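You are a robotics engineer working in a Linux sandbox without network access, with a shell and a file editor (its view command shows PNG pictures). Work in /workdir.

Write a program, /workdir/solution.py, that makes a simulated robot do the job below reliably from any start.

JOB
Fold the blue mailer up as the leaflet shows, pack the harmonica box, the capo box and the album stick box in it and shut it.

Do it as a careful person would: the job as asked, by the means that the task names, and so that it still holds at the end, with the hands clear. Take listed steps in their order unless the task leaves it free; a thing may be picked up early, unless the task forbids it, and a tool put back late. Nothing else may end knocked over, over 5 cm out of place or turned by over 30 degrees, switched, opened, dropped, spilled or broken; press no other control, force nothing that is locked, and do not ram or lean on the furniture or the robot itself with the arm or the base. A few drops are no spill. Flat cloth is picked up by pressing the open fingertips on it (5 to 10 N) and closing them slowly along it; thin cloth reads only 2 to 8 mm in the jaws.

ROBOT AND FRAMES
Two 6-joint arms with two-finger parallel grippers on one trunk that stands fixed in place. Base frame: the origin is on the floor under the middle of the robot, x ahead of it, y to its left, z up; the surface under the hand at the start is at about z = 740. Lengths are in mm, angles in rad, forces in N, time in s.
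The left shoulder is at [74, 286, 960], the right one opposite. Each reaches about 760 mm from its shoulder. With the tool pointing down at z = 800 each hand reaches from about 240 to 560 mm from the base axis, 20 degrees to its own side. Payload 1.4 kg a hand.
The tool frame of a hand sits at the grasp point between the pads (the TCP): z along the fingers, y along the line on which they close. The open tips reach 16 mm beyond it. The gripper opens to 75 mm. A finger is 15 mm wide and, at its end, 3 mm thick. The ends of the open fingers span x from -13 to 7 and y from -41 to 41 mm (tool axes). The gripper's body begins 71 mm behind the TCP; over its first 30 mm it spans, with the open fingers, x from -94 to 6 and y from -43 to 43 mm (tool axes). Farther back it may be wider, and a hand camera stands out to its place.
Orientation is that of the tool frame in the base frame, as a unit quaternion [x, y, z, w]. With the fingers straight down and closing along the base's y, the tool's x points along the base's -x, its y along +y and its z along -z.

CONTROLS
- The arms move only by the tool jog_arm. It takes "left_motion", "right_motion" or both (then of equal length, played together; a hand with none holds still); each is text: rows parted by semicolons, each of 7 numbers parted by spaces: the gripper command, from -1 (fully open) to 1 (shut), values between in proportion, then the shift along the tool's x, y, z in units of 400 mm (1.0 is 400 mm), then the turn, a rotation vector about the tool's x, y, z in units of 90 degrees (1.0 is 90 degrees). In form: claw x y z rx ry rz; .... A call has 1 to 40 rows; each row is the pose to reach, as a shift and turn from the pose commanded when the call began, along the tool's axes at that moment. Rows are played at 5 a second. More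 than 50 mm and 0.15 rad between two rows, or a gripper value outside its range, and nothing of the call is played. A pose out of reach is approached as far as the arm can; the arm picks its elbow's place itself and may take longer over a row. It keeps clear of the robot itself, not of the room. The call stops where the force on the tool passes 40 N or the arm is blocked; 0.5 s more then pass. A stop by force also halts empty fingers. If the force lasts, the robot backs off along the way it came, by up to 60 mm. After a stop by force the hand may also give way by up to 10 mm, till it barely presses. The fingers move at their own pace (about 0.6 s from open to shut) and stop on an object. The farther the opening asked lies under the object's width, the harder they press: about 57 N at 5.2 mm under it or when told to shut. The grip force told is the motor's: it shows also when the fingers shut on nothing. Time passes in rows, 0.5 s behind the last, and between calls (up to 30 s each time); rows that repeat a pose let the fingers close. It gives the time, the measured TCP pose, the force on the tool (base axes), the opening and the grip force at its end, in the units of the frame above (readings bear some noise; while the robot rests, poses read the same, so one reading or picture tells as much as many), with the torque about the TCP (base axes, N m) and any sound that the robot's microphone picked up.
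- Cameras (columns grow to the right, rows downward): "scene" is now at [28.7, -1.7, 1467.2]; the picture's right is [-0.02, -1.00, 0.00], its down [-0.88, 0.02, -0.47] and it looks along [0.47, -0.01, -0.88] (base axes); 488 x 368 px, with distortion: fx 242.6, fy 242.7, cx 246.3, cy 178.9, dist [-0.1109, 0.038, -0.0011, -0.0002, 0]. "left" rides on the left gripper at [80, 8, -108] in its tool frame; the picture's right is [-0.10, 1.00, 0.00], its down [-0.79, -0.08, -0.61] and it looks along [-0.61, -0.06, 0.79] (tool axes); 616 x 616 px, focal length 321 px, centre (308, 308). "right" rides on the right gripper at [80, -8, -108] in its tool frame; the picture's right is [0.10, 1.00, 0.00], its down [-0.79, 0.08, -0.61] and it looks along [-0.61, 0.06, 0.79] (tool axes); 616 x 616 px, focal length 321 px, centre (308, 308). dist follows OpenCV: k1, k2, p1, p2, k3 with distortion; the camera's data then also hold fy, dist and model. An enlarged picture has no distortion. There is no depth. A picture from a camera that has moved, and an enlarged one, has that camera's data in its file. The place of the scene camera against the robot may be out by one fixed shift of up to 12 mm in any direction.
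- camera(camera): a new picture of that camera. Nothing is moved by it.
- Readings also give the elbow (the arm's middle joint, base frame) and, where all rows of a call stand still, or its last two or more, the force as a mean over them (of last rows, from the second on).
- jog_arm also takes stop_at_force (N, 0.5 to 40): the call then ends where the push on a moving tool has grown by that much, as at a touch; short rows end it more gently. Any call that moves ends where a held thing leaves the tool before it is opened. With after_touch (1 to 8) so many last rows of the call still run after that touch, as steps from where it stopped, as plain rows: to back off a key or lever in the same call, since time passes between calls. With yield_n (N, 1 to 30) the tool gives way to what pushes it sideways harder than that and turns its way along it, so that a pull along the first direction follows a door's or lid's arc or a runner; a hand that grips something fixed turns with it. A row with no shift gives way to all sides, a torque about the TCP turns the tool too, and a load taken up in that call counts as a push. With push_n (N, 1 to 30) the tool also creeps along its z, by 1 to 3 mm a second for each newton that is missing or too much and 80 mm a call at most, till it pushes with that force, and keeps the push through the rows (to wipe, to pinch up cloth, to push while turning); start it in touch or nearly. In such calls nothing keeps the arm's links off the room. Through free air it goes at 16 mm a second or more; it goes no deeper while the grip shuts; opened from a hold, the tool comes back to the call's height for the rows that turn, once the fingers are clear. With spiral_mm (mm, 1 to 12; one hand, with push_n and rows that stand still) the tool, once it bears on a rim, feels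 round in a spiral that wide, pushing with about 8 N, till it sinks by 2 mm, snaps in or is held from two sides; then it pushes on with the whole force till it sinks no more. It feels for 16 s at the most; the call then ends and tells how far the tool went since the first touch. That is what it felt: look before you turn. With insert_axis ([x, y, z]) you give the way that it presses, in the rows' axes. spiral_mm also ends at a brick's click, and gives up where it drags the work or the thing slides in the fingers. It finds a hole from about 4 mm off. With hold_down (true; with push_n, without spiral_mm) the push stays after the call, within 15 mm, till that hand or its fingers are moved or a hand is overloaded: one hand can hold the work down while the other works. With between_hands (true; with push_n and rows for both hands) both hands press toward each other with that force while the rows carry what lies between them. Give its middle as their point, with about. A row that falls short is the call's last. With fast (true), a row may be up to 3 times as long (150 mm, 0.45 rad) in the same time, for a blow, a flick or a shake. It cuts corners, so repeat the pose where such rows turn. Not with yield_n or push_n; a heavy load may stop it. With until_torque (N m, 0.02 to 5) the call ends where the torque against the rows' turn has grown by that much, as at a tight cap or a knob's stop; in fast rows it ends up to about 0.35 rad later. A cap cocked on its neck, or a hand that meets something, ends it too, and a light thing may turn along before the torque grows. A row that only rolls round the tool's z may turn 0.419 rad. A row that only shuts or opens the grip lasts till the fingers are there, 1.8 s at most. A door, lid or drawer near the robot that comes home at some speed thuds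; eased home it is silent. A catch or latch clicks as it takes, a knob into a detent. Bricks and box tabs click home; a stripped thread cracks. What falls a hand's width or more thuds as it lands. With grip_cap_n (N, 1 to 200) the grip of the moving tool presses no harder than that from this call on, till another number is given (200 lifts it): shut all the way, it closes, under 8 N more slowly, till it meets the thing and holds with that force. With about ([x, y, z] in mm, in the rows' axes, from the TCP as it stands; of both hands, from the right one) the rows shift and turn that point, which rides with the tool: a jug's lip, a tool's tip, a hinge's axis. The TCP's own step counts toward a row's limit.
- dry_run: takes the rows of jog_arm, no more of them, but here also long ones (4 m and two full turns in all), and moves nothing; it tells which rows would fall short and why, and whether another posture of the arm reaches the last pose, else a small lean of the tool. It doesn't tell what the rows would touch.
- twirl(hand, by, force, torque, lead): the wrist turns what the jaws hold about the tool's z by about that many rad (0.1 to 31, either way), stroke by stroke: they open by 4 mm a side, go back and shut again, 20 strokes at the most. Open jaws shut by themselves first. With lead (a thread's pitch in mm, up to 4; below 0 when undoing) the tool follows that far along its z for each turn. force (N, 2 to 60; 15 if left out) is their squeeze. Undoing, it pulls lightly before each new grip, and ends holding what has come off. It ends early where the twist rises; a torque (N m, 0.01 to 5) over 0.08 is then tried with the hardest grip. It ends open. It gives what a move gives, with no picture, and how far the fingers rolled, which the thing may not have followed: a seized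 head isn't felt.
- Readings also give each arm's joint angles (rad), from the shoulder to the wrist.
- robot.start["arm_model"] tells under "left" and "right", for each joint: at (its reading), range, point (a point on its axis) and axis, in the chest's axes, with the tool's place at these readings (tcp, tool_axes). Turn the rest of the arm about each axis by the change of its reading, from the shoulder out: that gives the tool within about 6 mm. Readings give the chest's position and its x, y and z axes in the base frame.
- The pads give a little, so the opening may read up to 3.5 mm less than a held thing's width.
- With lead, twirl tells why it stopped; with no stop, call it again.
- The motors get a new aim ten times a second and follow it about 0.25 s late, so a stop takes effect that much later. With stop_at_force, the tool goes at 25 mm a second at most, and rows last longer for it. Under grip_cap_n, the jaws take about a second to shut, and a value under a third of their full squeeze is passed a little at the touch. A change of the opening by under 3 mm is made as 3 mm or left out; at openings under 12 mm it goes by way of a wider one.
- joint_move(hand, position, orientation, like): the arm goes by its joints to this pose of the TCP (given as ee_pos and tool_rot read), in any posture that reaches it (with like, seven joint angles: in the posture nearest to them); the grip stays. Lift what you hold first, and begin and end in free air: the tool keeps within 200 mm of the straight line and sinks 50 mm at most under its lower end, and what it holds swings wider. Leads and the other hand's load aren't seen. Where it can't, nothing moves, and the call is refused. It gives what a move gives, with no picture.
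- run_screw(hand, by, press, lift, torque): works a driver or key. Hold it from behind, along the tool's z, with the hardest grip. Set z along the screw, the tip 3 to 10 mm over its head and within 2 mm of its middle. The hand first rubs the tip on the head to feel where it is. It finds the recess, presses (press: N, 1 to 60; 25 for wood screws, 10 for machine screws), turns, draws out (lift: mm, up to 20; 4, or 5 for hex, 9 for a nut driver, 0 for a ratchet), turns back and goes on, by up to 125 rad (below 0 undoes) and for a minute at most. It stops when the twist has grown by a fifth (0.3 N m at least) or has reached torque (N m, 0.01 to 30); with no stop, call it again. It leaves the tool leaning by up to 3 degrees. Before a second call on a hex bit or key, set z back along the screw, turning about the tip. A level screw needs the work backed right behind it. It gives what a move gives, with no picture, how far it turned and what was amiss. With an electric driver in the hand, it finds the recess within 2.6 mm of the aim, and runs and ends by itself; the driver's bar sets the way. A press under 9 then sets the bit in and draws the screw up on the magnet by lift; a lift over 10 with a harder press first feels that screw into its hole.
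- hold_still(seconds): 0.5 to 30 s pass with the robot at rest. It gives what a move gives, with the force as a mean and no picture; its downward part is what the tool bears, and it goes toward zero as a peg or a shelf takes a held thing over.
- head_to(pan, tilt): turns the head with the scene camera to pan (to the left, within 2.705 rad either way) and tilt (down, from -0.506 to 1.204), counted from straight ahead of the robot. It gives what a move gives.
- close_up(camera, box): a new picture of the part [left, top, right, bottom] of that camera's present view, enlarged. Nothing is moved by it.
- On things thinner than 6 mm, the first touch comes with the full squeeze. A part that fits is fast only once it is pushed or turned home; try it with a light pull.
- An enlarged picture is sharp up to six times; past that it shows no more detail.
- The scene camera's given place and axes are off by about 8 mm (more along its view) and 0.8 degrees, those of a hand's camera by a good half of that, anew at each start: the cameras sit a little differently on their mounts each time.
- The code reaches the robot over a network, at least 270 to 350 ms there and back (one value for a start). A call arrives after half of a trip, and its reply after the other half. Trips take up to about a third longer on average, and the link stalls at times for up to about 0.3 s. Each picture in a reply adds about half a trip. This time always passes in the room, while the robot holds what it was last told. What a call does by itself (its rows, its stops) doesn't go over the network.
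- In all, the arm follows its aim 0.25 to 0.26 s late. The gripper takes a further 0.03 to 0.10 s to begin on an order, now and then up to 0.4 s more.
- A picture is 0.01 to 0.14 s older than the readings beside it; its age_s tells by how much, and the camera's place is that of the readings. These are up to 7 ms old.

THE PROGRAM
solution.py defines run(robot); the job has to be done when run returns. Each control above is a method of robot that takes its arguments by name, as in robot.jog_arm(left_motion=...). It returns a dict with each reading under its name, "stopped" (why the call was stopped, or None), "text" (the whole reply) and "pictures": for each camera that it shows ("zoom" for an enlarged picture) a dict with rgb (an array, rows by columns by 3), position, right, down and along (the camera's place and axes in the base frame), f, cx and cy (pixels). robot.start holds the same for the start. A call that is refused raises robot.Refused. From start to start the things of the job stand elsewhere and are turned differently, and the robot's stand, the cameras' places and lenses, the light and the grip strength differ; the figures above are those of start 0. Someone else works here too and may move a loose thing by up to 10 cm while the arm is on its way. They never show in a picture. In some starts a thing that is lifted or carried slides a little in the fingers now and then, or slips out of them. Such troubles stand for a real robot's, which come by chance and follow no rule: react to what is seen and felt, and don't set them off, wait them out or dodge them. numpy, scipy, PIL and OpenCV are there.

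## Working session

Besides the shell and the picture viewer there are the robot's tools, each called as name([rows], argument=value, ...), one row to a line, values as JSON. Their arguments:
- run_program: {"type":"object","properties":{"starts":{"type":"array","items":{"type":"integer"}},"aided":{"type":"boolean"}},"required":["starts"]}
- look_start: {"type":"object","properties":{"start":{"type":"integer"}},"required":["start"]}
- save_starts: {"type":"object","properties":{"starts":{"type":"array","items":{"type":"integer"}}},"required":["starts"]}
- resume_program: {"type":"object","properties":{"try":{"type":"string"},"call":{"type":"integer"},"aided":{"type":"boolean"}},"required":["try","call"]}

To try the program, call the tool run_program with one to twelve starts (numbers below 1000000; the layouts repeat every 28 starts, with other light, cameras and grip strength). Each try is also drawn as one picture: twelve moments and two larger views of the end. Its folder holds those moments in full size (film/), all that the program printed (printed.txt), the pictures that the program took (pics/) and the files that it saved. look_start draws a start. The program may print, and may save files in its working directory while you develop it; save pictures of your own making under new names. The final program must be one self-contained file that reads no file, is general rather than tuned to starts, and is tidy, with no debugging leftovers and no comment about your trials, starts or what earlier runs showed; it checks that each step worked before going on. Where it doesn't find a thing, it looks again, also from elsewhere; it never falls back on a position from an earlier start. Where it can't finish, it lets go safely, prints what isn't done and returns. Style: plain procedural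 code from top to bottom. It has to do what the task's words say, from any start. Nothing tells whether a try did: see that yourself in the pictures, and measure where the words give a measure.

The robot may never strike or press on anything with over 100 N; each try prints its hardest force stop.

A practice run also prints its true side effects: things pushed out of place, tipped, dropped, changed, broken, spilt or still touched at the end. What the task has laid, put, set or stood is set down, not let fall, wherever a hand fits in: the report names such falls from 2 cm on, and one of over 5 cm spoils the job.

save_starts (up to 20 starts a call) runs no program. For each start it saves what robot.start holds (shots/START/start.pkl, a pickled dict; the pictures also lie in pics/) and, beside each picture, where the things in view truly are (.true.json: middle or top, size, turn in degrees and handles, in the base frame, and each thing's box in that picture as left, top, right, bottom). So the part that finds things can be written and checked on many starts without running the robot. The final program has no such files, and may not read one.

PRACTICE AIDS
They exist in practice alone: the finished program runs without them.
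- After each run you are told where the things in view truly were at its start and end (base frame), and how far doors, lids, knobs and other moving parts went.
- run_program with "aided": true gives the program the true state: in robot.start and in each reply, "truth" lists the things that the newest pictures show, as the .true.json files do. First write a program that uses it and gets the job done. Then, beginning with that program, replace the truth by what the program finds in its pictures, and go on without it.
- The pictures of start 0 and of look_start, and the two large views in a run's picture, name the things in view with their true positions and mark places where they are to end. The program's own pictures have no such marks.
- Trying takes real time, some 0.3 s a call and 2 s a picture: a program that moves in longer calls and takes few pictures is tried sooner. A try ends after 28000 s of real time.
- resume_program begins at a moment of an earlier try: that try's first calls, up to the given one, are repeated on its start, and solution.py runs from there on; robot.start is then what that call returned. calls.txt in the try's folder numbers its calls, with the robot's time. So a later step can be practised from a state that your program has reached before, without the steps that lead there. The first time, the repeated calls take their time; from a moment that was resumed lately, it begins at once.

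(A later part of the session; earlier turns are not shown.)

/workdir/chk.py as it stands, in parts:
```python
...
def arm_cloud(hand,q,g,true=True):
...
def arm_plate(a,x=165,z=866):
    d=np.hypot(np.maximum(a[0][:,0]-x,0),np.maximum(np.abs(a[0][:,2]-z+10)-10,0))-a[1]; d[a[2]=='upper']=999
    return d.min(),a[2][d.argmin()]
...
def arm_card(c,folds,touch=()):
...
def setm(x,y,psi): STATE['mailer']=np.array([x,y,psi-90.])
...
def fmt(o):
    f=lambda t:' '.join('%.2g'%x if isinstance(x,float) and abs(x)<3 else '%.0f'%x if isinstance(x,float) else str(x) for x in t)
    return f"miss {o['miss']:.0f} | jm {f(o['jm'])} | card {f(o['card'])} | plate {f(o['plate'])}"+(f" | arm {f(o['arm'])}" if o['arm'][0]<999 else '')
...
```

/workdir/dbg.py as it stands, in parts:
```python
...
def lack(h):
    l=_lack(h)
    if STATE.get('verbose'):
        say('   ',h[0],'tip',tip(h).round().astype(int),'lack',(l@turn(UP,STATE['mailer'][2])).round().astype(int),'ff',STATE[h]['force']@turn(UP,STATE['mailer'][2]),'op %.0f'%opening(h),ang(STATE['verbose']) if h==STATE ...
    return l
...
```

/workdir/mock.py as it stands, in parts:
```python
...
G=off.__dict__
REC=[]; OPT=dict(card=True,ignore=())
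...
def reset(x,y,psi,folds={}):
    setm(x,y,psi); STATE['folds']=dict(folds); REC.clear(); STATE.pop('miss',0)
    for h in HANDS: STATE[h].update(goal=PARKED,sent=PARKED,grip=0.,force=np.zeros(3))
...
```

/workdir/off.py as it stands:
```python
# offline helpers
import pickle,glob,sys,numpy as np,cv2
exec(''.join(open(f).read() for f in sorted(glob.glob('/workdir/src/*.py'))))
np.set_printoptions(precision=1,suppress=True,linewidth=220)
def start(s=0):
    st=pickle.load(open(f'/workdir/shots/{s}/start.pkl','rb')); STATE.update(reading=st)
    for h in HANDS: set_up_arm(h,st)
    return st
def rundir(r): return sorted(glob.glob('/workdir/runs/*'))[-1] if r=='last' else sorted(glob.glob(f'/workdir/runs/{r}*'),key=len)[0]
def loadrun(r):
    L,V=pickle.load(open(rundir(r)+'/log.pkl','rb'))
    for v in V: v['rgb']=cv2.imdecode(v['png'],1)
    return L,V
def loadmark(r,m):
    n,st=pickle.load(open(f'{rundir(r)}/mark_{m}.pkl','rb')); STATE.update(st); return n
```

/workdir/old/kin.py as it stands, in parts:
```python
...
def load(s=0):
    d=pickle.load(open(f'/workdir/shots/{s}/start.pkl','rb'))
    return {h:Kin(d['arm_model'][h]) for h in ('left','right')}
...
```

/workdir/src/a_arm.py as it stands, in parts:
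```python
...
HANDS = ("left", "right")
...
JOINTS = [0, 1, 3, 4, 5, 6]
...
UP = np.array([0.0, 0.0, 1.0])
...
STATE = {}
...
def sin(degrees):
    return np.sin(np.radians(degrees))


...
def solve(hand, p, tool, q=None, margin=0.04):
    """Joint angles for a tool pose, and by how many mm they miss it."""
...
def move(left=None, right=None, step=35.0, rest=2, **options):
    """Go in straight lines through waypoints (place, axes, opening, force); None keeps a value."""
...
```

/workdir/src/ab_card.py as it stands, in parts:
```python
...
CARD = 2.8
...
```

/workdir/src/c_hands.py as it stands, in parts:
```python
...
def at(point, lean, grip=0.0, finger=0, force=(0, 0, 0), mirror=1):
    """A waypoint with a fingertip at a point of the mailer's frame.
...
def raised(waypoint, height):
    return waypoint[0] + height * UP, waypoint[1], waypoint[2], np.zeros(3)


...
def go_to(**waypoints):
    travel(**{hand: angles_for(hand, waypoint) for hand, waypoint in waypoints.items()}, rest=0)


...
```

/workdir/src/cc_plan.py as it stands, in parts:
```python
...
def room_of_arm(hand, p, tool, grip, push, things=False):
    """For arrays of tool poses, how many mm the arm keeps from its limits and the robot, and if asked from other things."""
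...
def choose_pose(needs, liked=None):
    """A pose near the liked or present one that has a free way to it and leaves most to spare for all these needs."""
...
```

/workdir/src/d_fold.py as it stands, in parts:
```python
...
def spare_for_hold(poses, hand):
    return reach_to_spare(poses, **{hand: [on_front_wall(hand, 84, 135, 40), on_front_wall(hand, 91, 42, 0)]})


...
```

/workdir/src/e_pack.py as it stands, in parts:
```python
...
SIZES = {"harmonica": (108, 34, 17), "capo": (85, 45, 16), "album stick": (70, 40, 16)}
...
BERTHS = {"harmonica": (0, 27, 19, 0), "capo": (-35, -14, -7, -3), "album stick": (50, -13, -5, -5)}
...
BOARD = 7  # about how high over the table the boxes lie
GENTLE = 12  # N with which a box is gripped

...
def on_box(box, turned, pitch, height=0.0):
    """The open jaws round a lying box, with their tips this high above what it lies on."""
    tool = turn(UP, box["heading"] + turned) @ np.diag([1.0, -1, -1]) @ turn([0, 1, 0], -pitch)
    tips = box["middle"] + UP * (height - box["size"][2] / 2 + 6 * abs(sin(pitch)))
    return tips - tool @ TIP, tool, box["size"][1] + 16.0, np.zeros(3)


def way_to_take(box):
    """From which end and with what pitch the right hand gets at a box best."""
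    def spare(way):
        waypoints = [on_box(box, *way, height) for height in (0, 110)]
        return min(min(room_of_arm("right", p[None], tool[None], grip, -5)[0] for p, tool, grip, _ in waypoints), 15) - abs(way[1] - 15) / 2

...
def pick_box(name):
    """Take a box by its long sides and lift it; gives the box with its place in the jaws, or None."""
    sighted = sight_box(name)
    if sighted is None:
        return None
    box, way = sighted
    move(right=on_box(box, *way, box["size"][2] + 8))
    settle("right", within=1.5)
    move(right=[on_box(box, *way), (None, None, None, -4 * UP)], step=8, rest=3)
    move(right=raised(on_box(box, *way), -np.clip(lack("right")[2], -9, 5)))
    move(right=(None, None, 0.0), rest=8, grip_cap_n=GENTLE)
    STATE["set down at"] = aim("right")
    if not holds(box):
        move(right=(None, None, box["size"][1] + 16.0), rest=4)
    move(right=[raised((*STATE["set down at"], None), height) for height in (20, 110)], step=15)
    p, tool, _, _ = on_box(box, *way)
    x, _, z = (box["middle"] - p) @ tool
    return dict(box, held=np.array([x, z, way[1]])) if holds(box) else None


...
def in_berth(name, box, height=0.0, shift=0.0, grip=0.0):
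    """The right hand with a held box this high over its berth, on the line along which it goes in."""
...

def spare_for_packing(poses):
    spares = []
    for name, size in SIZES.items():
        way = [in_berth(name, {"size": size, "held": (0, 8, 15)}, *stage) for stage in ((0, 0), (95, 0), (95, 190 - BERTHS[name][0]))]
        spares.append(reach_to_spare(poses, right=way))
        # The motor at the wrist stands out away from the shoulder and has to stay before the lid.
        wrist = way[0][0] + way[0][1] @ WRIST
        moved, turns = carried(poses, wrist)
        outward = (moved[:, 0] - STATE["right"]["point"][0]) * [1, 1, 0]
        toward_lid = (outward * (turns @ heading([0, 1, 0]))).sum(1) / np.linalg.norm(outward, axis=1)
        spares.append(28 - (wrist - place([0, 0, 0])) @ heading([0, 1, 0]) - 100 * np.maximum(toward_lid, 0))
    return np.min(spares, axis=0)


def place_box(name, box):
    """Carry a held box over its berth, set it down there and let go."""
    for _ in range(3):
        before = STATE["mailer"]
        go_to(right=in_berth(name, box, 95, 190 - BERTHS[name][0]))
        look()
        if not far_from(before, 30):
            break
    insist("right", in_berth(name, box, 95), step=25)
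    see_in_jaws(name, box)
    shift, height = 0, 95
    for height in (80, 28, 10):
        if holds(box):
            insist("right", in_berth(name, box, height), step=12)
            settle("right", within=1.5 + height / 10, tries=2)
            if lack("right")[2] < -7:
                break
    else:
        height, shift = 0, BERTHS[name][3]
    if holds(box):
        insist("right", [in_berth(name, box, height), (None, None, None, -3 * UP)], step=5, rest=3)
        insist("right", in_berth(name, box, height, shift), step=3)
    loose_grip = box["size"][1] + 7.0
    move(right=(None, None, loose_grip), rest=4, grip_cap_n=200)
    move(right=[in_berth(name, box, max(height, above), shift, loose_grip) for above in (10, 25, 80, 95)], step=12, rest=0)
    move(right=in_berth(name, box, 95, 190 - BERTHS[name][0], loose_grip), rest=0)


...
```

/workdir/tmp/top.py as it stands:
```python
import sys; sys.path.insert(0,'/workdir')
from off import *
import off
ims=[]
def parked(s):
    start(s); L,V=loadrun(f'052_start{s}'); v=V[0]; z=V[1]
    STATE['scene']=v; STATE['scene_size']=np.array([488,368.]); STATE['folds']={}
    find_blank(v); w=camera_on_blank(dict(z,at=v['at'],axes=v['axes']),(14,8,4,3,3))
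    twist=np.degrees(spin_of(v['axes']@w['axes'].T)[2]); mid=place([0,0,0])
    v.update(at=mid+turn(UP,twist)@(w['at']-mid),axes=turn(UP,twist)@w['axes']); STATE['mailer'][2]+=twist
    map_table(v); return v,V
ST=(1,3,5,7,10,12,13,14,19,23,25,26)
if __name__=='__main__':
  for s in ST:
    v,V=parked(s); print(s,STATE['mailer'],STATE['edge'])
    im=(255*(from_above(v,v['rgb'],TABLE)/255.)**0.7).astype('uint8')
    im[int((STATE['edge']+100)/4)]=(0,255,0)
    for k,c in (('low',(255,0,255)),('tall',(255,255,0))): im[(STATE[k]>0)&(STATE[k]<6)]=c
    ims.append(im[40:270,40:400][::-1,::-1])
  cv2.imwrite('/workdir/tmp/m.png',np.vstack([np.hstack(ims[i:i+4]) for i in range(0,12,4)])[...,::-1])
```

```bash
cd /workdir && python3 - <<'E'
s=open('src/e_pack.py').read()
s=s.replace('''GENTLE = 12  # N with which a box is gripped''','''GENTLE = 25  # N with which a box is gripped
OVER_WING = 200  # height at which a held box passes over the lid's wing''')
s=s.replace("for height in (0, 110)]\n","for height in (0, 110, OVER_WING - 40)]\n")
s=s.replace('''    move(right=[on_box(box, *way), (None, None, None, -4 * UP)], step=8, rest=3)
    move(right=raised(on_box(box, *way), -np.clip(lack("right")[2], -9, 5)))
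    move(right=(None, None, 0.0), rest=8, grip_cap_n=GENTLE)
''','''    move(right=[on_box(box, *way), (None, None, None, -4 * UP)], step=8, rest=3)
    move(right=(*raised(on_box(box, *way), -np.clip(lack("right")[2], -9, 9))[:3], -UP))
    move(right=(None, None, 0.0), rest=8, grip_cap_n=GENTLE)
''')
s=s.replace("for height in (20, 110)], step=15)\n","for height in (20, OVER_WING - 10)], step=25)\n")
s=s.replace('''def spare_for_packing(poses):''','''def over_berth(name, box, grip=0.0):
    """The right hand high up beside the mailer, from where it comes in before the lid."""
    return in_berth(name, box, OVER_WING, 190 - BERTHS[name][0], grip)


def spare_for_packing(poses):''')
s=s.replace('''        way = [in_berth(name, {"size": size, "held": (0, 8, 15)}, *stage) for stage in ((0, 0), (95, 0), (95, 190 - BERTHS[name][0]))]
''','''        box = {"size": size, "held": (0, 8, 15)}
        way = [in_berth(name, box), in_berth(name, box, 95), over_berth(name, box)]
''')
s=s.replace("go_to(right=in_berth(name, box, 95, 190 - BERTHS[name][0]))","go_to(right=over_berth(name, box))")
s=s.replace("move(right=in_berth(name, box, 95, 190 - BERTHS[name][0], loose_grip), rest=0)","move(right=over_berth(name, box, loose_grip), rest=0)")
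open('src/e_pack.py','w').write(s)
E
cat > tmp/mk3.py <<'E'
# packing over all layouts' boards, with the real finder replaced
import sys,time,json; sys.path.insert(0,'/workdir'); sys.path.insert(0,'/workdir/tmp')
from mock import *
import mock
from top import parked,ST
G['look']=lambda *a,**k:None; G['pinch']=lambda *a:True; G['motors']=G['joints']
G['holds']=lambda b:True; G['see_in_jaws']=lambda *a:None
BOX={'front':88,'back':88,'left wing':2}
for s_ in HANDS: BOX.update({f'{s_} {p}':90 for p in ('outer','top','inner','front ear','back ear')})
def job(s):
    j=G['joints']; G['joints']=G['motors']=lambda h:np.array(STATE['reading'][h+'_joint angles'])[JOINTS]
    v,V=parked(s); G['joints']=G['motors']=j; reset(440,95,0,BOX); STATE['holder']='right'; out=[]
    goal,sp=choose_pose([spare_for_packing,lambda p:spare_for_hold(p,'right')]); reset(goal[0],goal[1],goal[2]+90,BOX); STATE.pop('holder')
    out.append(f'start {s} {goal+[0,0,90]} spare {sp:.0f}')
    T=json.load(open(glob.glob(f'/workdir/shots/{s}/**/*scene*.true.json',recursive=True)[0])); T=T if isinstance(T,list) else T['things']
    for t in T:
        n=t['name'][:-4]
        if n in SIZES:
            b=dict(middle=np.array(t['centre'],float),heading=t['yaw'],size=SIZES[n])
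            G['search_table']=lambda n:dict(b); G['lying_box']=lambda *a:dict(b); G['hand_view']=lambda h:None
            try:
                bb=G['pick_box'](n); G['place_box'](n,bb); G['park']('right')
            except Trouble as e: out.append('   TROUBLE '+n+str(e))
            for r in REC:
                if r['miss']>4 or (r['card'][0]<6 and r['card'][2] not in('table','floor')) or r['plate'][0]<15: out.append(f"   {n} {way_to_take(b)} {r['w']} {fmt(r)[:75]}")
            REC.clear()
    return '\n'.join(out)
from multiprocessing import Pool
with Pool(2) as p:
    for r in p.imap(job,ST): print(r,flush=True)
E
python3 tmp/mk3.py 2>&1 | cut -c1-150
```

```text
start 1 [380.  65. -35.] spare 8
   capo (0, 15) place_box:1715 miss 0 | jm 0.69 3 | card 6 fing front | plate 149 cam | arm 303 body j5
   album stick (0, 15) pick_box:1637 miss 0 | jm 0.85 3 | card -0.41 body right wing | plate 114 fing | arm 424 
   album stick (0, 15) pick_box:1639 miss 0 | jm 0.82 3 | card 0.62 body right wing | plate 114 fing | arm 430 u
   album stick (0, 15) pick_box:1640 miss 0 | jm 0.82 3 | card 1.2 body right wing | plate 116 fing | arm 433 up
   album stick (0, 15) pick_box:1641 miss 0 | jm 0.82 3 | card 1.2 body right wing | plate 116 body | arm 433 up
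   album stick (0, 15) pick_box:1645 miss 0 | jm 0.46 4 | card 0.53 body right wing | plate 117 body | arm 420 u
start 3 [380.  65. -35.] spare 8
   harmonica (180, 15) pick_box:1637 miss 0 | jm 0.91 4 | card 0.35 cam right wing | plate 101 cam | arm 390 upp
   harmonica (180, 15) pick_box:1639 miss 0 | jm 1 4 | card -0.067 cam right wing | plate 97 cam | arm 394 upper
   harmonica (180, 15) pick_box:1640 miss 0 | jm 1 6 | card 0.19 cam right wing | plate 97 cam | arm 397 upper c
   harmonica (180, 15) pick_box:1641 miss 0 | jm 1 6 | card 0.19 cam right wing | plate 97 cam | arm 397 upper c
   harmonica (180, 15) pick_box:1645 miss 0 | jm 0.38 4 | card -0.08 cam right wing | plate 100 cam | arm 389 up
   capo (180, 15) place_box:1715 miss 0 | jm 0.69 3 | card 6 fing front | plate 149 cam | arm 304 body j5
start 5 [380.  65. -35.] spare 8
   harmonica (0, 5) pick_box:1639 miss 0 | jm 0.55 3 | card 31 fing table | plate 0 cam | arm 557 upper upper
   harmonica (0, 5) pick_box:1640 miss 0 | jm 0.55 3 | card 31 fing table | plate 0 cam | arm 557 upper upper
   harmonica (0, 5) pick_box:1641 miss 0 | jm 0.55 3 | card 31 fing table | plate 0 cam | arm 557 upper upper
   capo (0, 15) place_box:1715 miss 0 | jm 0.69 3 | card 6 fing front | plate 149 cam | arm 303 body j5
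start 7 [380.  65. -35.] spare 8
   capo (0, 15) place_box:1715 miss 0 | jm 0.69 3 | card 6 fing front | plate 149 cam | arm 303 body j5
start 10 [380.  65. -35.] spare 8
   capo (0, 15) place_box:1715 miss 0 | jm 0.69 3 | card 6 fing front | plate 149 cam | arm 304 body j5
start 12 [380.  65. -35.] spare 8
   harmonica (180, 5) pick_box:1639 miss 0 | jm 0.4 3 | card 31 fing table | plate 9 cam | arm 470 upper body
   harmonica (180, 5) pick_box:1640 miss 0 | jm 0.4 3 | card 31 fing table | plate 9 cam | arm 473 upper body
   harmonica (180, 5) pick_box:1641 miss 0 | jm 0.4 3 | card 31 fing table | plate 9 cam | arm 473 upper body
   capo (180, 15) place_box:1715 miss 0 | jm 0.69 3 | card 6 fing front | plate 149 cam | arm 304 body j5
start 13 [380.  65. -35.] spare 8
   harmonica (0, 15) sight_box:1616 miss 0 | jm 0.6 6 | card -0.78 fing right wing | plate 130 body | arm 415 u
   harmonica (0, 15) pick_box:1637 miss 0 | jm 0.6 6 | card -2.2 mot right wing | plate 119 body | arm 419 upp
   harmonica (0, 15) pick_box:1639 miss 0 | jm 0.6 6 | card -4 mot right wing | plate 118 body | arm 424 upper
   harmonica (0, 15) pick_box:1640 miss 0 | jm 0.6 6 | card -3 mot right wing | plate 118 body | arm 428 upper
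   harmonica (0, 15) pick_box:1641 miss 0 | jm 0.6 6 | card -3 mot right wing | plate 118 body | arm 428 upper
   harmonica (0, 15) pick_box:1645 miss 0 | jm 0.29 4 | card -3 mot right wing | plate 118 body | arm 415 uppe
   capo (0, 15) place_box:1715 miss 0 | jm 0.69 3 | card 6 fing front | plate 149 cam | arm 304 body j5
   album stick (180, 5) pick_box:1637 miss 0 | jm 0.43 3 | card 56 fing table | plate 5 fing | arm 371 upper cam
   album stick (180, 5) pick_box:1639 miss 0 | jm 0.4 3 | card 32 fing table | plate 0 cam | arm 373 upper cam
   album stick (180, 5) pick_box:1640 miss 0 | jm 0.4 3 | card 32 fing table | plate 0 cam | arm 375 upper cam
   album stick (180, 5) pick_box:1641 miss 0 | jm 0.4 3 | card 32 fing table | plate 0 cam | arm 375 upper cam
   album stick (180, 5) pick_box:1645 miss 0 | jm 0.26 4 | card 52 fing table | plate 8 body | arm 370 upper cam
start 14 [380.  65. -35.] spare 8
   capo (180, 5) pick_box:1639 miss 0 | jm 0.64 3 | card 32 fing table | plate 7 cam | arm 521 upper cam
   capo (180, 5) pick_box:1640 miss 0 | jm 0.64 3 | card 32 fing table | plate 7 cam | arm 522 upper cam
   capo (180, 5) pick_box:1641 miss 0 | jm 0.64 3 | card 32 fing table | plate 7 cam | arm 522 upper cam
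   capo (180, 5) <genexpr>:1475 miss 32 | jm 0.04 4 | card 16 body flap | plate 123 tip | arm 286 body j5
   capo (180, 5) <genexpr>:1475 miss 35 | jm 0.04 4 | card 16 body flap | plate 148 elb | arm 286 body j5
   capo (180, 5) <genexpr>:1475 miss 0 | jm 0.17 3 | card 1.3 fing left top | plate 123 elb | arm 292 body 
   capo (180, 5) <genexpr>:1475 miss 0 | jm 0.08 3 | card 0.22 fing left inner | plate 111 elb | arm 292 bo
   capo (180, 5) place_box:1715 miss 0 | jm 0.08 3 | card -1.2 fing left top | plate 111 elb | arm 292 body
   capo (180, 5) place_box:1716 miss 7 | jm 0.08 3 | card 5 fing left top | plate 115 elb | arm 278 body j5
   album stick (180, 5) pick_box:1639 miss 0 | jm 0.56 3 | card 32 fing table | plate 0 cam | arm 550 upper upper
   album stick (180, 5) pick_box:1640 miss 0 | jm 0.56 3 | card 32 fing table | plate 0 cam | arm 550 upper upper
   album stick (180, 5) pick_box:1641 miss 0 | jm 0.56 3 | card 32 fing table | plate 0 cam | arm 550 upper upper
start 19 [380.  65. -35.] spare 8
   capo (0, 5) <genexpr>:1475 miss 32 | jm 0.04 4 | card 16 body flap | plate 123 tip | arm 287 body j5
   capo (0, 5) <genexpr>:1475 miss 35 | jm 0.04 4 | card 16 body flap | plate 148 elb | arm 287 body j5
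   capo (0, 5) <genexpr>:1475 miss 0 | jm 0.18 3 | card 1.3 fing left top | plate 124 elb | arm 292 body 
   capo (0, 5) <genexpr>:1475 miss 0 | jm 0.08 3 | card 0.14 fing left inner | plate 111 elb | arm 292 bo
   capo (0, 5) place_box:1715 miss 0 | jm 0.08 3 | card -1.1 fing left top | plate 111 elb | arm 292 body
   capo (0, 5) place_box:1716 miss 7 | jm 0.08 3 | card 5 fing left top | plate 115 elb | arm 278 body j5
   album stick (0, 5) sight_box:1616 miss 0 | jm 0.75 4 | card -0.99 body right wing | plate 83 cam | arm 441 up
   album stick (0, 5) pick_box:1637 miss 0 | jm 0.91 4 | card -1.3 fing right wing | plate 53 cam | arm 441 upp
   album stick (0, 5) pick_box:1639 miss 0 | jm 0.99 3 | card -0.33 body right wing | plate 48 cam | arm 443 up
   album stick (0, 5) pick_box:1640 miss 0 | jm 0.99 3 | card 1.5 body right wing | plate 48 cam | arm 445 uppe
   album stick (0, 5) pick_box:1641 miss 0 | jm 0.99 3 | card 1.5 body right wing | plate 48 cam | arm 445 uppe
   album stick (0, 5) pick_box:1645 miss 0 | jm 0.36 4 | card -0.94 body right wing | plate 51 cam | arm 441 up
start 23 [380.  65. -35.] spare 8
   capo (0, 15) place_box:1715 miss 0 | jm 0.69 3 | card 6 fing front | plate 149 cam | arm 304 body j5
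start 25 [380.  65. -35.] spare 8
   capo (180, 15) pick_box:1637 miss 0 | jm 0.87 3 | card -1.3 body right wing | plate 105 cam | arm 411 up
   capo (180, 15) pick_box:1639 miss 0 | jm 0.84 3 | card -1.3 body right wing | plate 102 cam | arm 416 up
   capo (180, 15) pick_box:1640 miss 0 | jm 0.84 3 | card -0.89 body right wing | plate 102 cam | arm 418 u
   capo (180, 15) pick_box:1641 miss 0 | jm 0.84 3 | card -0.89 body right wing | plate 102 cam | arm 418 u
   capo (180, 15) pick_box:1645 miss 0 | jm 0.52 4 | card -1.4 body right wing | plate 104 cam | arm 407 up
   capo (180, 15) place_box:1715 miss 0 | jm 0.69 3 | card 6 fing front | plate 149 cam | arm 303 body j5
start 26 [370.  80. -30.] spare 3
   harmonica (180, 15) sight_box:1616 miss 0 | jm 0.27 4 | card 5 body flap | plate 153 fing | arm 383 upper body
   harmonica (180, 15) sight_box:1616 miss 0 | jm 0.78 4 | card -0.77 body right wing | plate 140 fing | arm 383 
   harmonica (180, 15) pick_box:1637 miss 0 | jm 0.94 4 | card -15 mot right wing | plate 132 body | arm 387 upp
   harmonica (180, 15) pick_box:1639 miss 0 | jm 1 6 | card -17 mot right wing | plate 132 body | arm 393 upper 
   harmonica (180, 15) pick_box:1640 miss 0 | jm 1 6 | card -17 mot right wing | plate 132 body | arm 397 upper 
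   harmonica (180, 15) pick_box:1641 miss 0 | jm 1 6 | card -17 mot right wing | plate 132 body | arm 397 upper 
   harmonica (180, 15) pick_box:1645 miss 0 | jm 0.4 4 | card -17 mot right wing | plate 132 body | arm 383 uppe
   capo (180, 15) sight_box:1616 miss 0 | jm 0.26 4 | card 4 body flap | plate 167 tip | arm 421 upper body
   capo (180, 15) sight_box:1616 miss 0 | jm 0.64 4 | card -1 fing right wing | plate 205 fing | arm 422 upp
   capo (180, 15) pick_box:1637 miss 0 | jm 0.78 4 | card -1.4 body right wing | plate 199 fing | arm 426 u
   capo (180, 15) pick_box:1639 miss 0 | jm 0.88 4 | card -1.3 body right wing | plate 199 fing | arm 431 u
   capo (180, 15) pick_box:1640 miss 0 | jm 0.91 6 | card -0.95 body right wing | plate 199 fing | arm 434 
   capo (180, 15) pick_box:1641 miss 0 | jm 0.91 6 | card -0.95 body right wing | plate 204 body | arm 434 
   capo (180, 15) pick_box:1645 miss 0 | jm 0.27 4 | card -1.4 body right wing | plate 204 body | arm 421 u
   capo (180, 15) place_box:1715 miss 0 | jm 0.62 3 | card 6 fing front | plate 146 cam | arm 283 body j5
```

```bash
cd /workdir
cat > tmp/pk2.py <<'E'
import sys,json; sys.path.insert(0,'/workdir')
from chk import *
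start(0)
BOX={'front':88,'back':88,'left wing':2}
for s_ in HANDS: BOX.update({f'{s_} {p}':90 for p in ('outer','top','inner','front ear','back ear')})
STATE['folds']=BOX
for s in range(28):
    T=json.load(open(glob.glob(f'/workdir/shots/{s}/**/*scene*.true.json',recursive=True)[0])); T=T if isinstance(T,list) else T['things']
    o=[]
    for t in T:
        n=t['name'][:-4]
        if n in SIZES:
            b=dict(middle=np.array(t['centre'],float),heading=t['yaw'],size=SIZES[n]); ok={}
            for turned in (0,180):
                ps=[p for p in range(-30,35,5) if min(room_of_arm('right',w[0][None],w[1][None],w[2],-3)[0] for w in [on_box(b,turned,p,h) for h in (0,70)])>3]
                if ps: ok[round((t['yaw']+turned)%360)]=(ps[0],ps[-1])
            o.append(f"{n[0]}({t['centre'][0]:.0f},{t['centre'][1]:.0f}) {ok}")
    print(s,*o)
def clear(cam,u,v,tilt,pitch,w,M):
    setm(*M); wp=at((u,v,CARD+1+w/2*abs(sin(tilt))),(cam,tilt,pitch),w+7); q,m=solve('right',*wp[:2]); c=arm_cloud('right',q,w+7); d=arm_card(c,BOX,('floor',))
    return min(d[0],arm_plate(c)[0]-15,5-m if m>1 else 99),d[1],d[2]
for name,a,w in (('harm',(0,-20,28,19,15),34),('capoU',(0,-35,-14,-7,15),45),('capoU2',(0,-35,-14,-6,25),45),('capoV',(-90,-56,0,-13,30),45),('capoV',(-90,-56,0,13,30),45),('stickV',(-90,58,0,13,30),40),('stickU',(0,45,-13,-5,15),40)):
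    for xy in ((420,80),(380,130),(330,150)):
        print(name,xy,[ (psi,round(clear(*a,w,(*xy,psi))[0])) for psi in range(-30,31,10)])
E
python3 tmp/pk2.py | cut -c1-200
```

```text
0 h(435,-346) {162: (-15, 30)} c(457,-277) {162: (-15, 30)} a(479,-209) {162: (-10, 30)}
1 h(478,-192) {259: (-20, 30), 79: (-30, 10)} c(408,-178) {259: (-30, 30), 79: (-30, 0)} a(337,-164) {259: (-30, 30), 79: (-30, -10)}
2 h(371,-268) {99: (-30, 30), 279: (-30, 30)} c(442,-257) {99: (-30, 30), 279: (-30, 30)} a(513,-246) {99: (-30, 30), 279: (-30, 30)}
3 h(395,-142) {327: (-30, -5), 147: (-30, 30)} c(356,-202) {327: (-30, -15), 147: (-30, 30)} a(317,-262) {147: (-30, 10)}
4 h(281,-259) {227: (-30, 0)} c(334,-309) {47: (-30, -15), 227: (-30, 30)} a(387,-358) {47: (-30, -5), 227: (-30, 30)}
5 h(246,-402) {124: (-30, -10)} c(306,-362) {124: (-30, 30)} a(366,-322) {124: (-30, 30), 304: (-30, -15)}
6 h(430,-303) {225: (-25, 30)} c(379,-252) {225: (-30, 30)} a(328,-201) {225: (-30, 30)}
7 h(520,-323) {206: (0, 30)} c(489,-258) {206: (-5, 30)} a(458,-193) {206: (-10, 30)}
8 h(342,-329) {116: (-30, 30), 296: (-30, 0)} c(407,-298) {116: (-30, 30), 296: (-30, 10)} a(472,-267) {116: (-30, 30), 296: (-30, 15)}
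9 h(329,-275) {52: (-30, -20), 232: (-30, 30)} c(385,-319) {52: (-30, -10), 232: (-30, 30)} a(442,-364) {52: (-30, 0), 232: (-30, 30)}
10 h(407,-192) {296: (-30, 30), 116: (-30, 30)} c(343,-224) {296: (-30, 30), 116: (-30, 30)} a(278,-256) {296: (10, 20), 116: (-30, 25)}
11 h(441,-131) {163: (-15, 30)} c(420,-200) {163: (-20, 30)} a(399,-269) {163: (-25, 30)}
12 h(237,-261) {241: (-30, -10)} c(300,-296) {61: (-20, 5), 241: (-30, 30)} a(363,-331) {61: (-30, 15), 241: (-30, 30)}
13 h(358,-136) {292: (-30, 30), 112: (-30, 30)} c(292,-163) {292: (-30, 30), 112: (-30, 30)} a(225,-190) {}
14 h(314,-205) {162: (-30, 5)} c(291,-274) {162: (-30, -5)} a(269,-342) {162: (-30, -10)}
15 h(284,-252) {90: (-30, 25), 270: (-30, 30)} c(356,-251) {90: (-30, 30), 270: (-30, 30)} a(428,-251) {90: (-30, 30), 270: (-30, 30)}
16 h(359,-256) {199: (-30, 30)} c(336,-188) {199: (-30, 15)} a(313,-120) {199: (-25, 5)}
17 h(358,-437) {162: (-25, 30)} c(381,-369) {162: (-25, 30)} a(404,-301) {162: (-20, 30)}
18 h(396,-276) {136: (-30, 30), 316: (-30, -30)} c(446,-224) {136: (-25, 30), 316: (-30, -15)} a(495,-172) {136: (-10, 30), 316: (-30, 0)}
19 h(332,-293) {180: (-30, 10)} c(332,-221) {180: (-30, 10)} a(331,-149) {180: (-30, 10)}
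20 h(405,-187) {320: (-30, -5), 140: (-30, 30)} c(358,-242) {320: (-30, -15), 140: (-30, 30)} a(312,-298) {140: (-30, 15)}
21 h(300,-235) {81: (-30, 10), 261: (-30, 30)} c(371,-247) {81: (-30, 20), 261: (-30, 30)} a(442,-258) {81: (-30, 25), 261: (-30, 30)}
22 h(488,-262) {268: (-30, 30), 88: (-30, 30)} c(416,-260) {268: (-30, 30), 88: (-30, 30)} a(344,-257) {268: (-30, 30), 88: (-30, 30)}
23 h(341,-339) {160: (-30, 20)} c(366,-271) {160: (-30, 30)} a(390,-203) {160: (-25, 30)}
24 h(400,-234) {237: (-30, 30)} c(339,-194) {237: (-30, 30)} a(279,-155) {237: (-30, 10)}
25 h(272,-109) {244: (-30, 20)} c(336,-141) {244: (-30, 30)} a(401,-172) {244: (-25, 30)}
26 h(352,-112) {94: (-30, 5), 274: (-30, 30)} c(424,-107) {94: (-30, 10), 274: (-25, 30)} a(496,-103) {94: (-30, 20), 274: (-10, 30)}
27 h(356,-142) {201: (-20, 30)} c(382,-210) {201: (-20, 30)} a(407,-277) {201: (-20, 30)}
harm (420, 80) [(-30, 8), (-20, 8), (-10, 8), (0, 8), (10, 8), (20, 6), (30, 1)]
harm (380, 130) [(-30, 8), (-20, 8), (-10, 8), (0, 8), (10, 8), (20, 8), (30, 4)]
harm (330, 150) [(-30, 8), (-20, 8), (-10, 8), (0, 8), (10, 8), (20, 8), (30, 8)]
capoU (420, 80) [(-30, 3), (-20, 2), (-10, -6), (0, -14), (10, -21), (20, -27), (30, -26)]
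capoU (380, 130) [(-30, -1), (-20, -2), (-10, -3), (0, -8), (10, -9), (20, -15), (30, -43)]
capoU (330, 150) [(-30, 4), (-20, 3), (-10, 2), (0, -6), (10, -11), (20, -18), (30, -24)]
capoU2 (420, 80) [(-30, 2), (-20, -2), (-10, -7), (0, -16), (10, -24), (20, -31), (30, -27)]
capoU2 (380, 130) [(-30, 2), (-20, 2), (-10, -6), (0, -9), (10, -19), (20, -27), (30, -30)]
capoU2 (330, 150) [(-30, 2), (-20, 2), (-10, 1), (0, -9), (10, -13), (20, -22), (30, -30)]
capoV (420, 80) [(-30, 5), (-20, 5), (-10, 5), (0, 5), (10, 5), (20, 5), (30, 5)]
capoV (380, 130) [(-30, 5), (-20, 5), (-10, 5), (0, 5), (10, 5), (20, 5), (30, 5)]
capoV (330, 150) [(-30, 5), (-20, 5), (-10, 0), (0, -5), (10, -8), (20, -8), (30, -5)]
capoV (420, 80) [(-30, -66), (-20, -67), (-10, -12), (0, -4), (10, -1), (20, -1), (30, -1)]
capoV (380, 130) [(-30, -77), (-20, -78), (-10, -78), (0, -14), (10, -5), (20, -1), (30, -1)]
capoV (330, 150) [(-30, -66), (-20, -67), (-10, -68), (0, -69), (10, -6), (20, -12), (30, -14)]
stickV (420, 80) [(-30, 5), (-20, 5), (-10, 5), (0, 5), (10, 5), (20, 5), (30, 5)]
stickV (380, 130) [(-30, 5), (-20, 5), (-10, 5), (0, 5), (10, 5), (20, 5), (30, 5)]
stickV (330, 150) [(-30, -12), (-20, -12), (-10, -12), (0, -8), (10, -2), (20, 5), (30, 5)]
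stickU (420, 80) [(-30, 7), (-20, -5), (-10, -9), (0, -19), (10, -26), (20, -31), (30, -27)]
stickU (380, 130) [(-30, 7), (-20, 5), (-10, -9), (0, -12), (10, -21), (20, -28), (30, -29)]
stickU (330, 150) [(-30, 7), (-20, 7), (-10, -1), (0, -8), (10, -16), (20, -25), (30, -31)]
```

```bash
cd /workdir && cat > tmp/pk3.py <<'E'
import sys,json,itertools; sys.path.insert(0,'/workdir')
from chk import *
start(0)
BOX={'front':89,'back':89,'left wing':2,'lid':1}
for s_ in HANDS: BOX.update({f'{s_} {p}':90 for p in ('outer','top','inner','front ear','back ear')})
STATE['folds']=BOX
def clear(cam,u,v,tilt,pitch,g,M,z=None):
    setm(*M); wp=at((u,v,CARD+1+g/2*abs(sin(tilt)) if z is None else z),(cam,tilt,pitch),g); q,m=solve('right',*wp[:2]); c=arm_cloud('right',q,g); d=arm_card(c,BOX,('floor',))
    return (round(min(d[0],arm_plate(c)[0]-15,5-m if m>1 else 99),1),d[1],d[2])
M=(400,150,10)
def best(tag,it,f,n=4):
    r=sorted(((f(*a),a) for a in it),reverse=True); print(tag,*[f"\n   {a} {c}" for c,a in r[:n]])
best('capoV',itertools.product((-57,),(-4,0,3),(-10,-13,-16,-19),(27,30,33,36)),lambda u,v,t,p:clear(-90,u,v,t,p,54,M))
best('harm',itertools.product((26,),(31,),(16,19,22,25),(10,15,20)),lambda u,v,t,p:clear(0,u,v,t,p,43,M))
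best('stick',itertools.product((30,),(10,14,18),(8,11,14,17),(15,)),lambda u,v,t,p:clear(0,u,v,t,p,49,M),6)
best('push0',itertools.product((30,),(45,),(24,28,32,36),(10,15,20)),lambda u,v,t,p:clear(0,u,v,t,p,0,M,8))
best('push1',itertools.product((30,),(5,),(5,10,15),(10,15,20)),lambda u,v,t,p:clear(0,u,v,t,p,0,M,8))
E
python3 tmp/pk3.py | sed 's/np.float64//' | cut -c1-200
```

```text
capoV 
   (-57, 3, -16, 30) ((6.9), 'fing', 'left inner') 
   (-57, -4, -16, 27) ((6.8), 'body', 'front') 
   (-57, 0, -16, 27) ((6.1), 'body', 'lid') 
   (-57, 0, -19, 27) ((6.1), 'body', 'lid')
harm 
   (26, 31, 25, 10) ((5.0), 'tip', 'back') 
   (26, 31, 25, 15) ((4.8), 'tip', 'back') 
   (26, 31, 25, 20) ((4.6), 'tip', 'back') 
   (26, 31, 22, 10) ((4.6), 'tip', 'back')
stick 
   (30, 14, 14, 15) ((4.6), 'fing', 'front') 
   (30, 18, 17, 15) ((4.5), 'fing', 'front') 
   (30, 18, 14, 15) ((1.7), 'j5', 'flap') 
   (30, 14, 17, 15) ((0.7), 'fing', 'front') 
   (30, 10, 14, 15) ((0.7), 'fing', 'front') 
   (30, 10, 11, 15) ((-0.9), 'j5', 'flap')
push0 
   (30, 45, 28, 10) ((5.3), 'body', 'lid') 
   (30, 45, 28, 15) ((4.4), 'body', 'lid') 
   (30, 45, 28, 20) ((3.2), 'body', 'lid') 
   (30, 45, 32, 20) ((2.8), 'body', 'front')
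push1 
   (30, 5, 15, 10) ((1.3), 'body', 'front') 
   (30, 5, 15, 15) ((0.9), 'body', 'front') 
   (30, 5, 10, 20) ((0.7), 'j5', 'flap') 
   (30, 5, 10, 15) ((0.7), 'j5', 'flap')
```

```bash
cd /workdir && python3 - <<'E'
s=open('tmp/pk3.py').read().split("M=(400")[0]
s+='''
def best(tag,it,f,n=4):
    r=sorted(((f(*a),a) for a in it),reverse=True); print(tag,*[f"\\n   {a} {c}" for c,a in r[:n]])
M=(350,130,-15)
best('capoV',itertools.product((57,),(-2,1,4),(13,16,19),(27,30,33)),lambda u,v,t,p:clear(-90,u,v,t,p,53,M),3)
best('harm',itertools.product((-27,),(30,),(16,19,22,25),(10,15,20)),lambda u,v,t,p:clear(0,u,v,t,p,43,M),3)
best('stick',itertools.product((-44,),(-13,-16),(-3,-5,-7),(12,16,20)),lambda u,v,t,p:clear(0,u,v,t,p,46,M),5)
for x in (300,330,360,390,420,450):
    row=[]
    for y in (50,80,110,140,170,200):
        ok=[psi for psi in range(-35,6,5) if min(clear(0,-44,-14,-5,17,46,(x,y,psi))[0]+1,clear(-90,57,1,16,29,53,(x,y,psi))[0])>3.5]
        row.append(f"{y}:{ok[0]}..{ok[-1]}" if ok else '-')
    print(x,*row)
'''
open('tmp/pk3.py','w').write(s)
E
python3 tmp/pk3.py | sed 's/np.float64//' | cut -c1-200
```

```text
capoV 
   (57, 4, 13, 33) ((2.4), 'fing', 'right inner') 
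   (57, 4, 16, 33) ((1.9), 'body', 'front') 
   (57, 4, 19, 33) ((1.6), 'body', 'front')
harm 
   (-27, 30, 22, 15) ((5.4), 'tip', 'back') 
   (-27, 30, 22, 20) ((5.2), 'tip', 'back') 
   (-27, 30, 19, 10) ((5.1), 'fing', 'left inner')
stick 
   (-44, -13, -5, 20) ((4.5), 'j5', 'flap') 
   (-44, -13, -5, 16) ((3.8), 'fing', 'front') 
   (-44, -16, -5, 16) ((3.2), 'fing', 'front') 
   (-44, -16, -7, 16) ((3.0), 'j5', 'flap') 
   (-44, -13, -3, 16) ((2.7), 'fing', 'front')
300 - - - - - -
330 - - - - - -
360 50:-35..-25 80:-35..-25 110:-35..-25 - - -
390 50:-35..-20 80:-35..-20 110:-30..-15 - - -
420 50:-35..-25 80:-35..-20 - - - -
450 50:-35..-25 - - - - -
```

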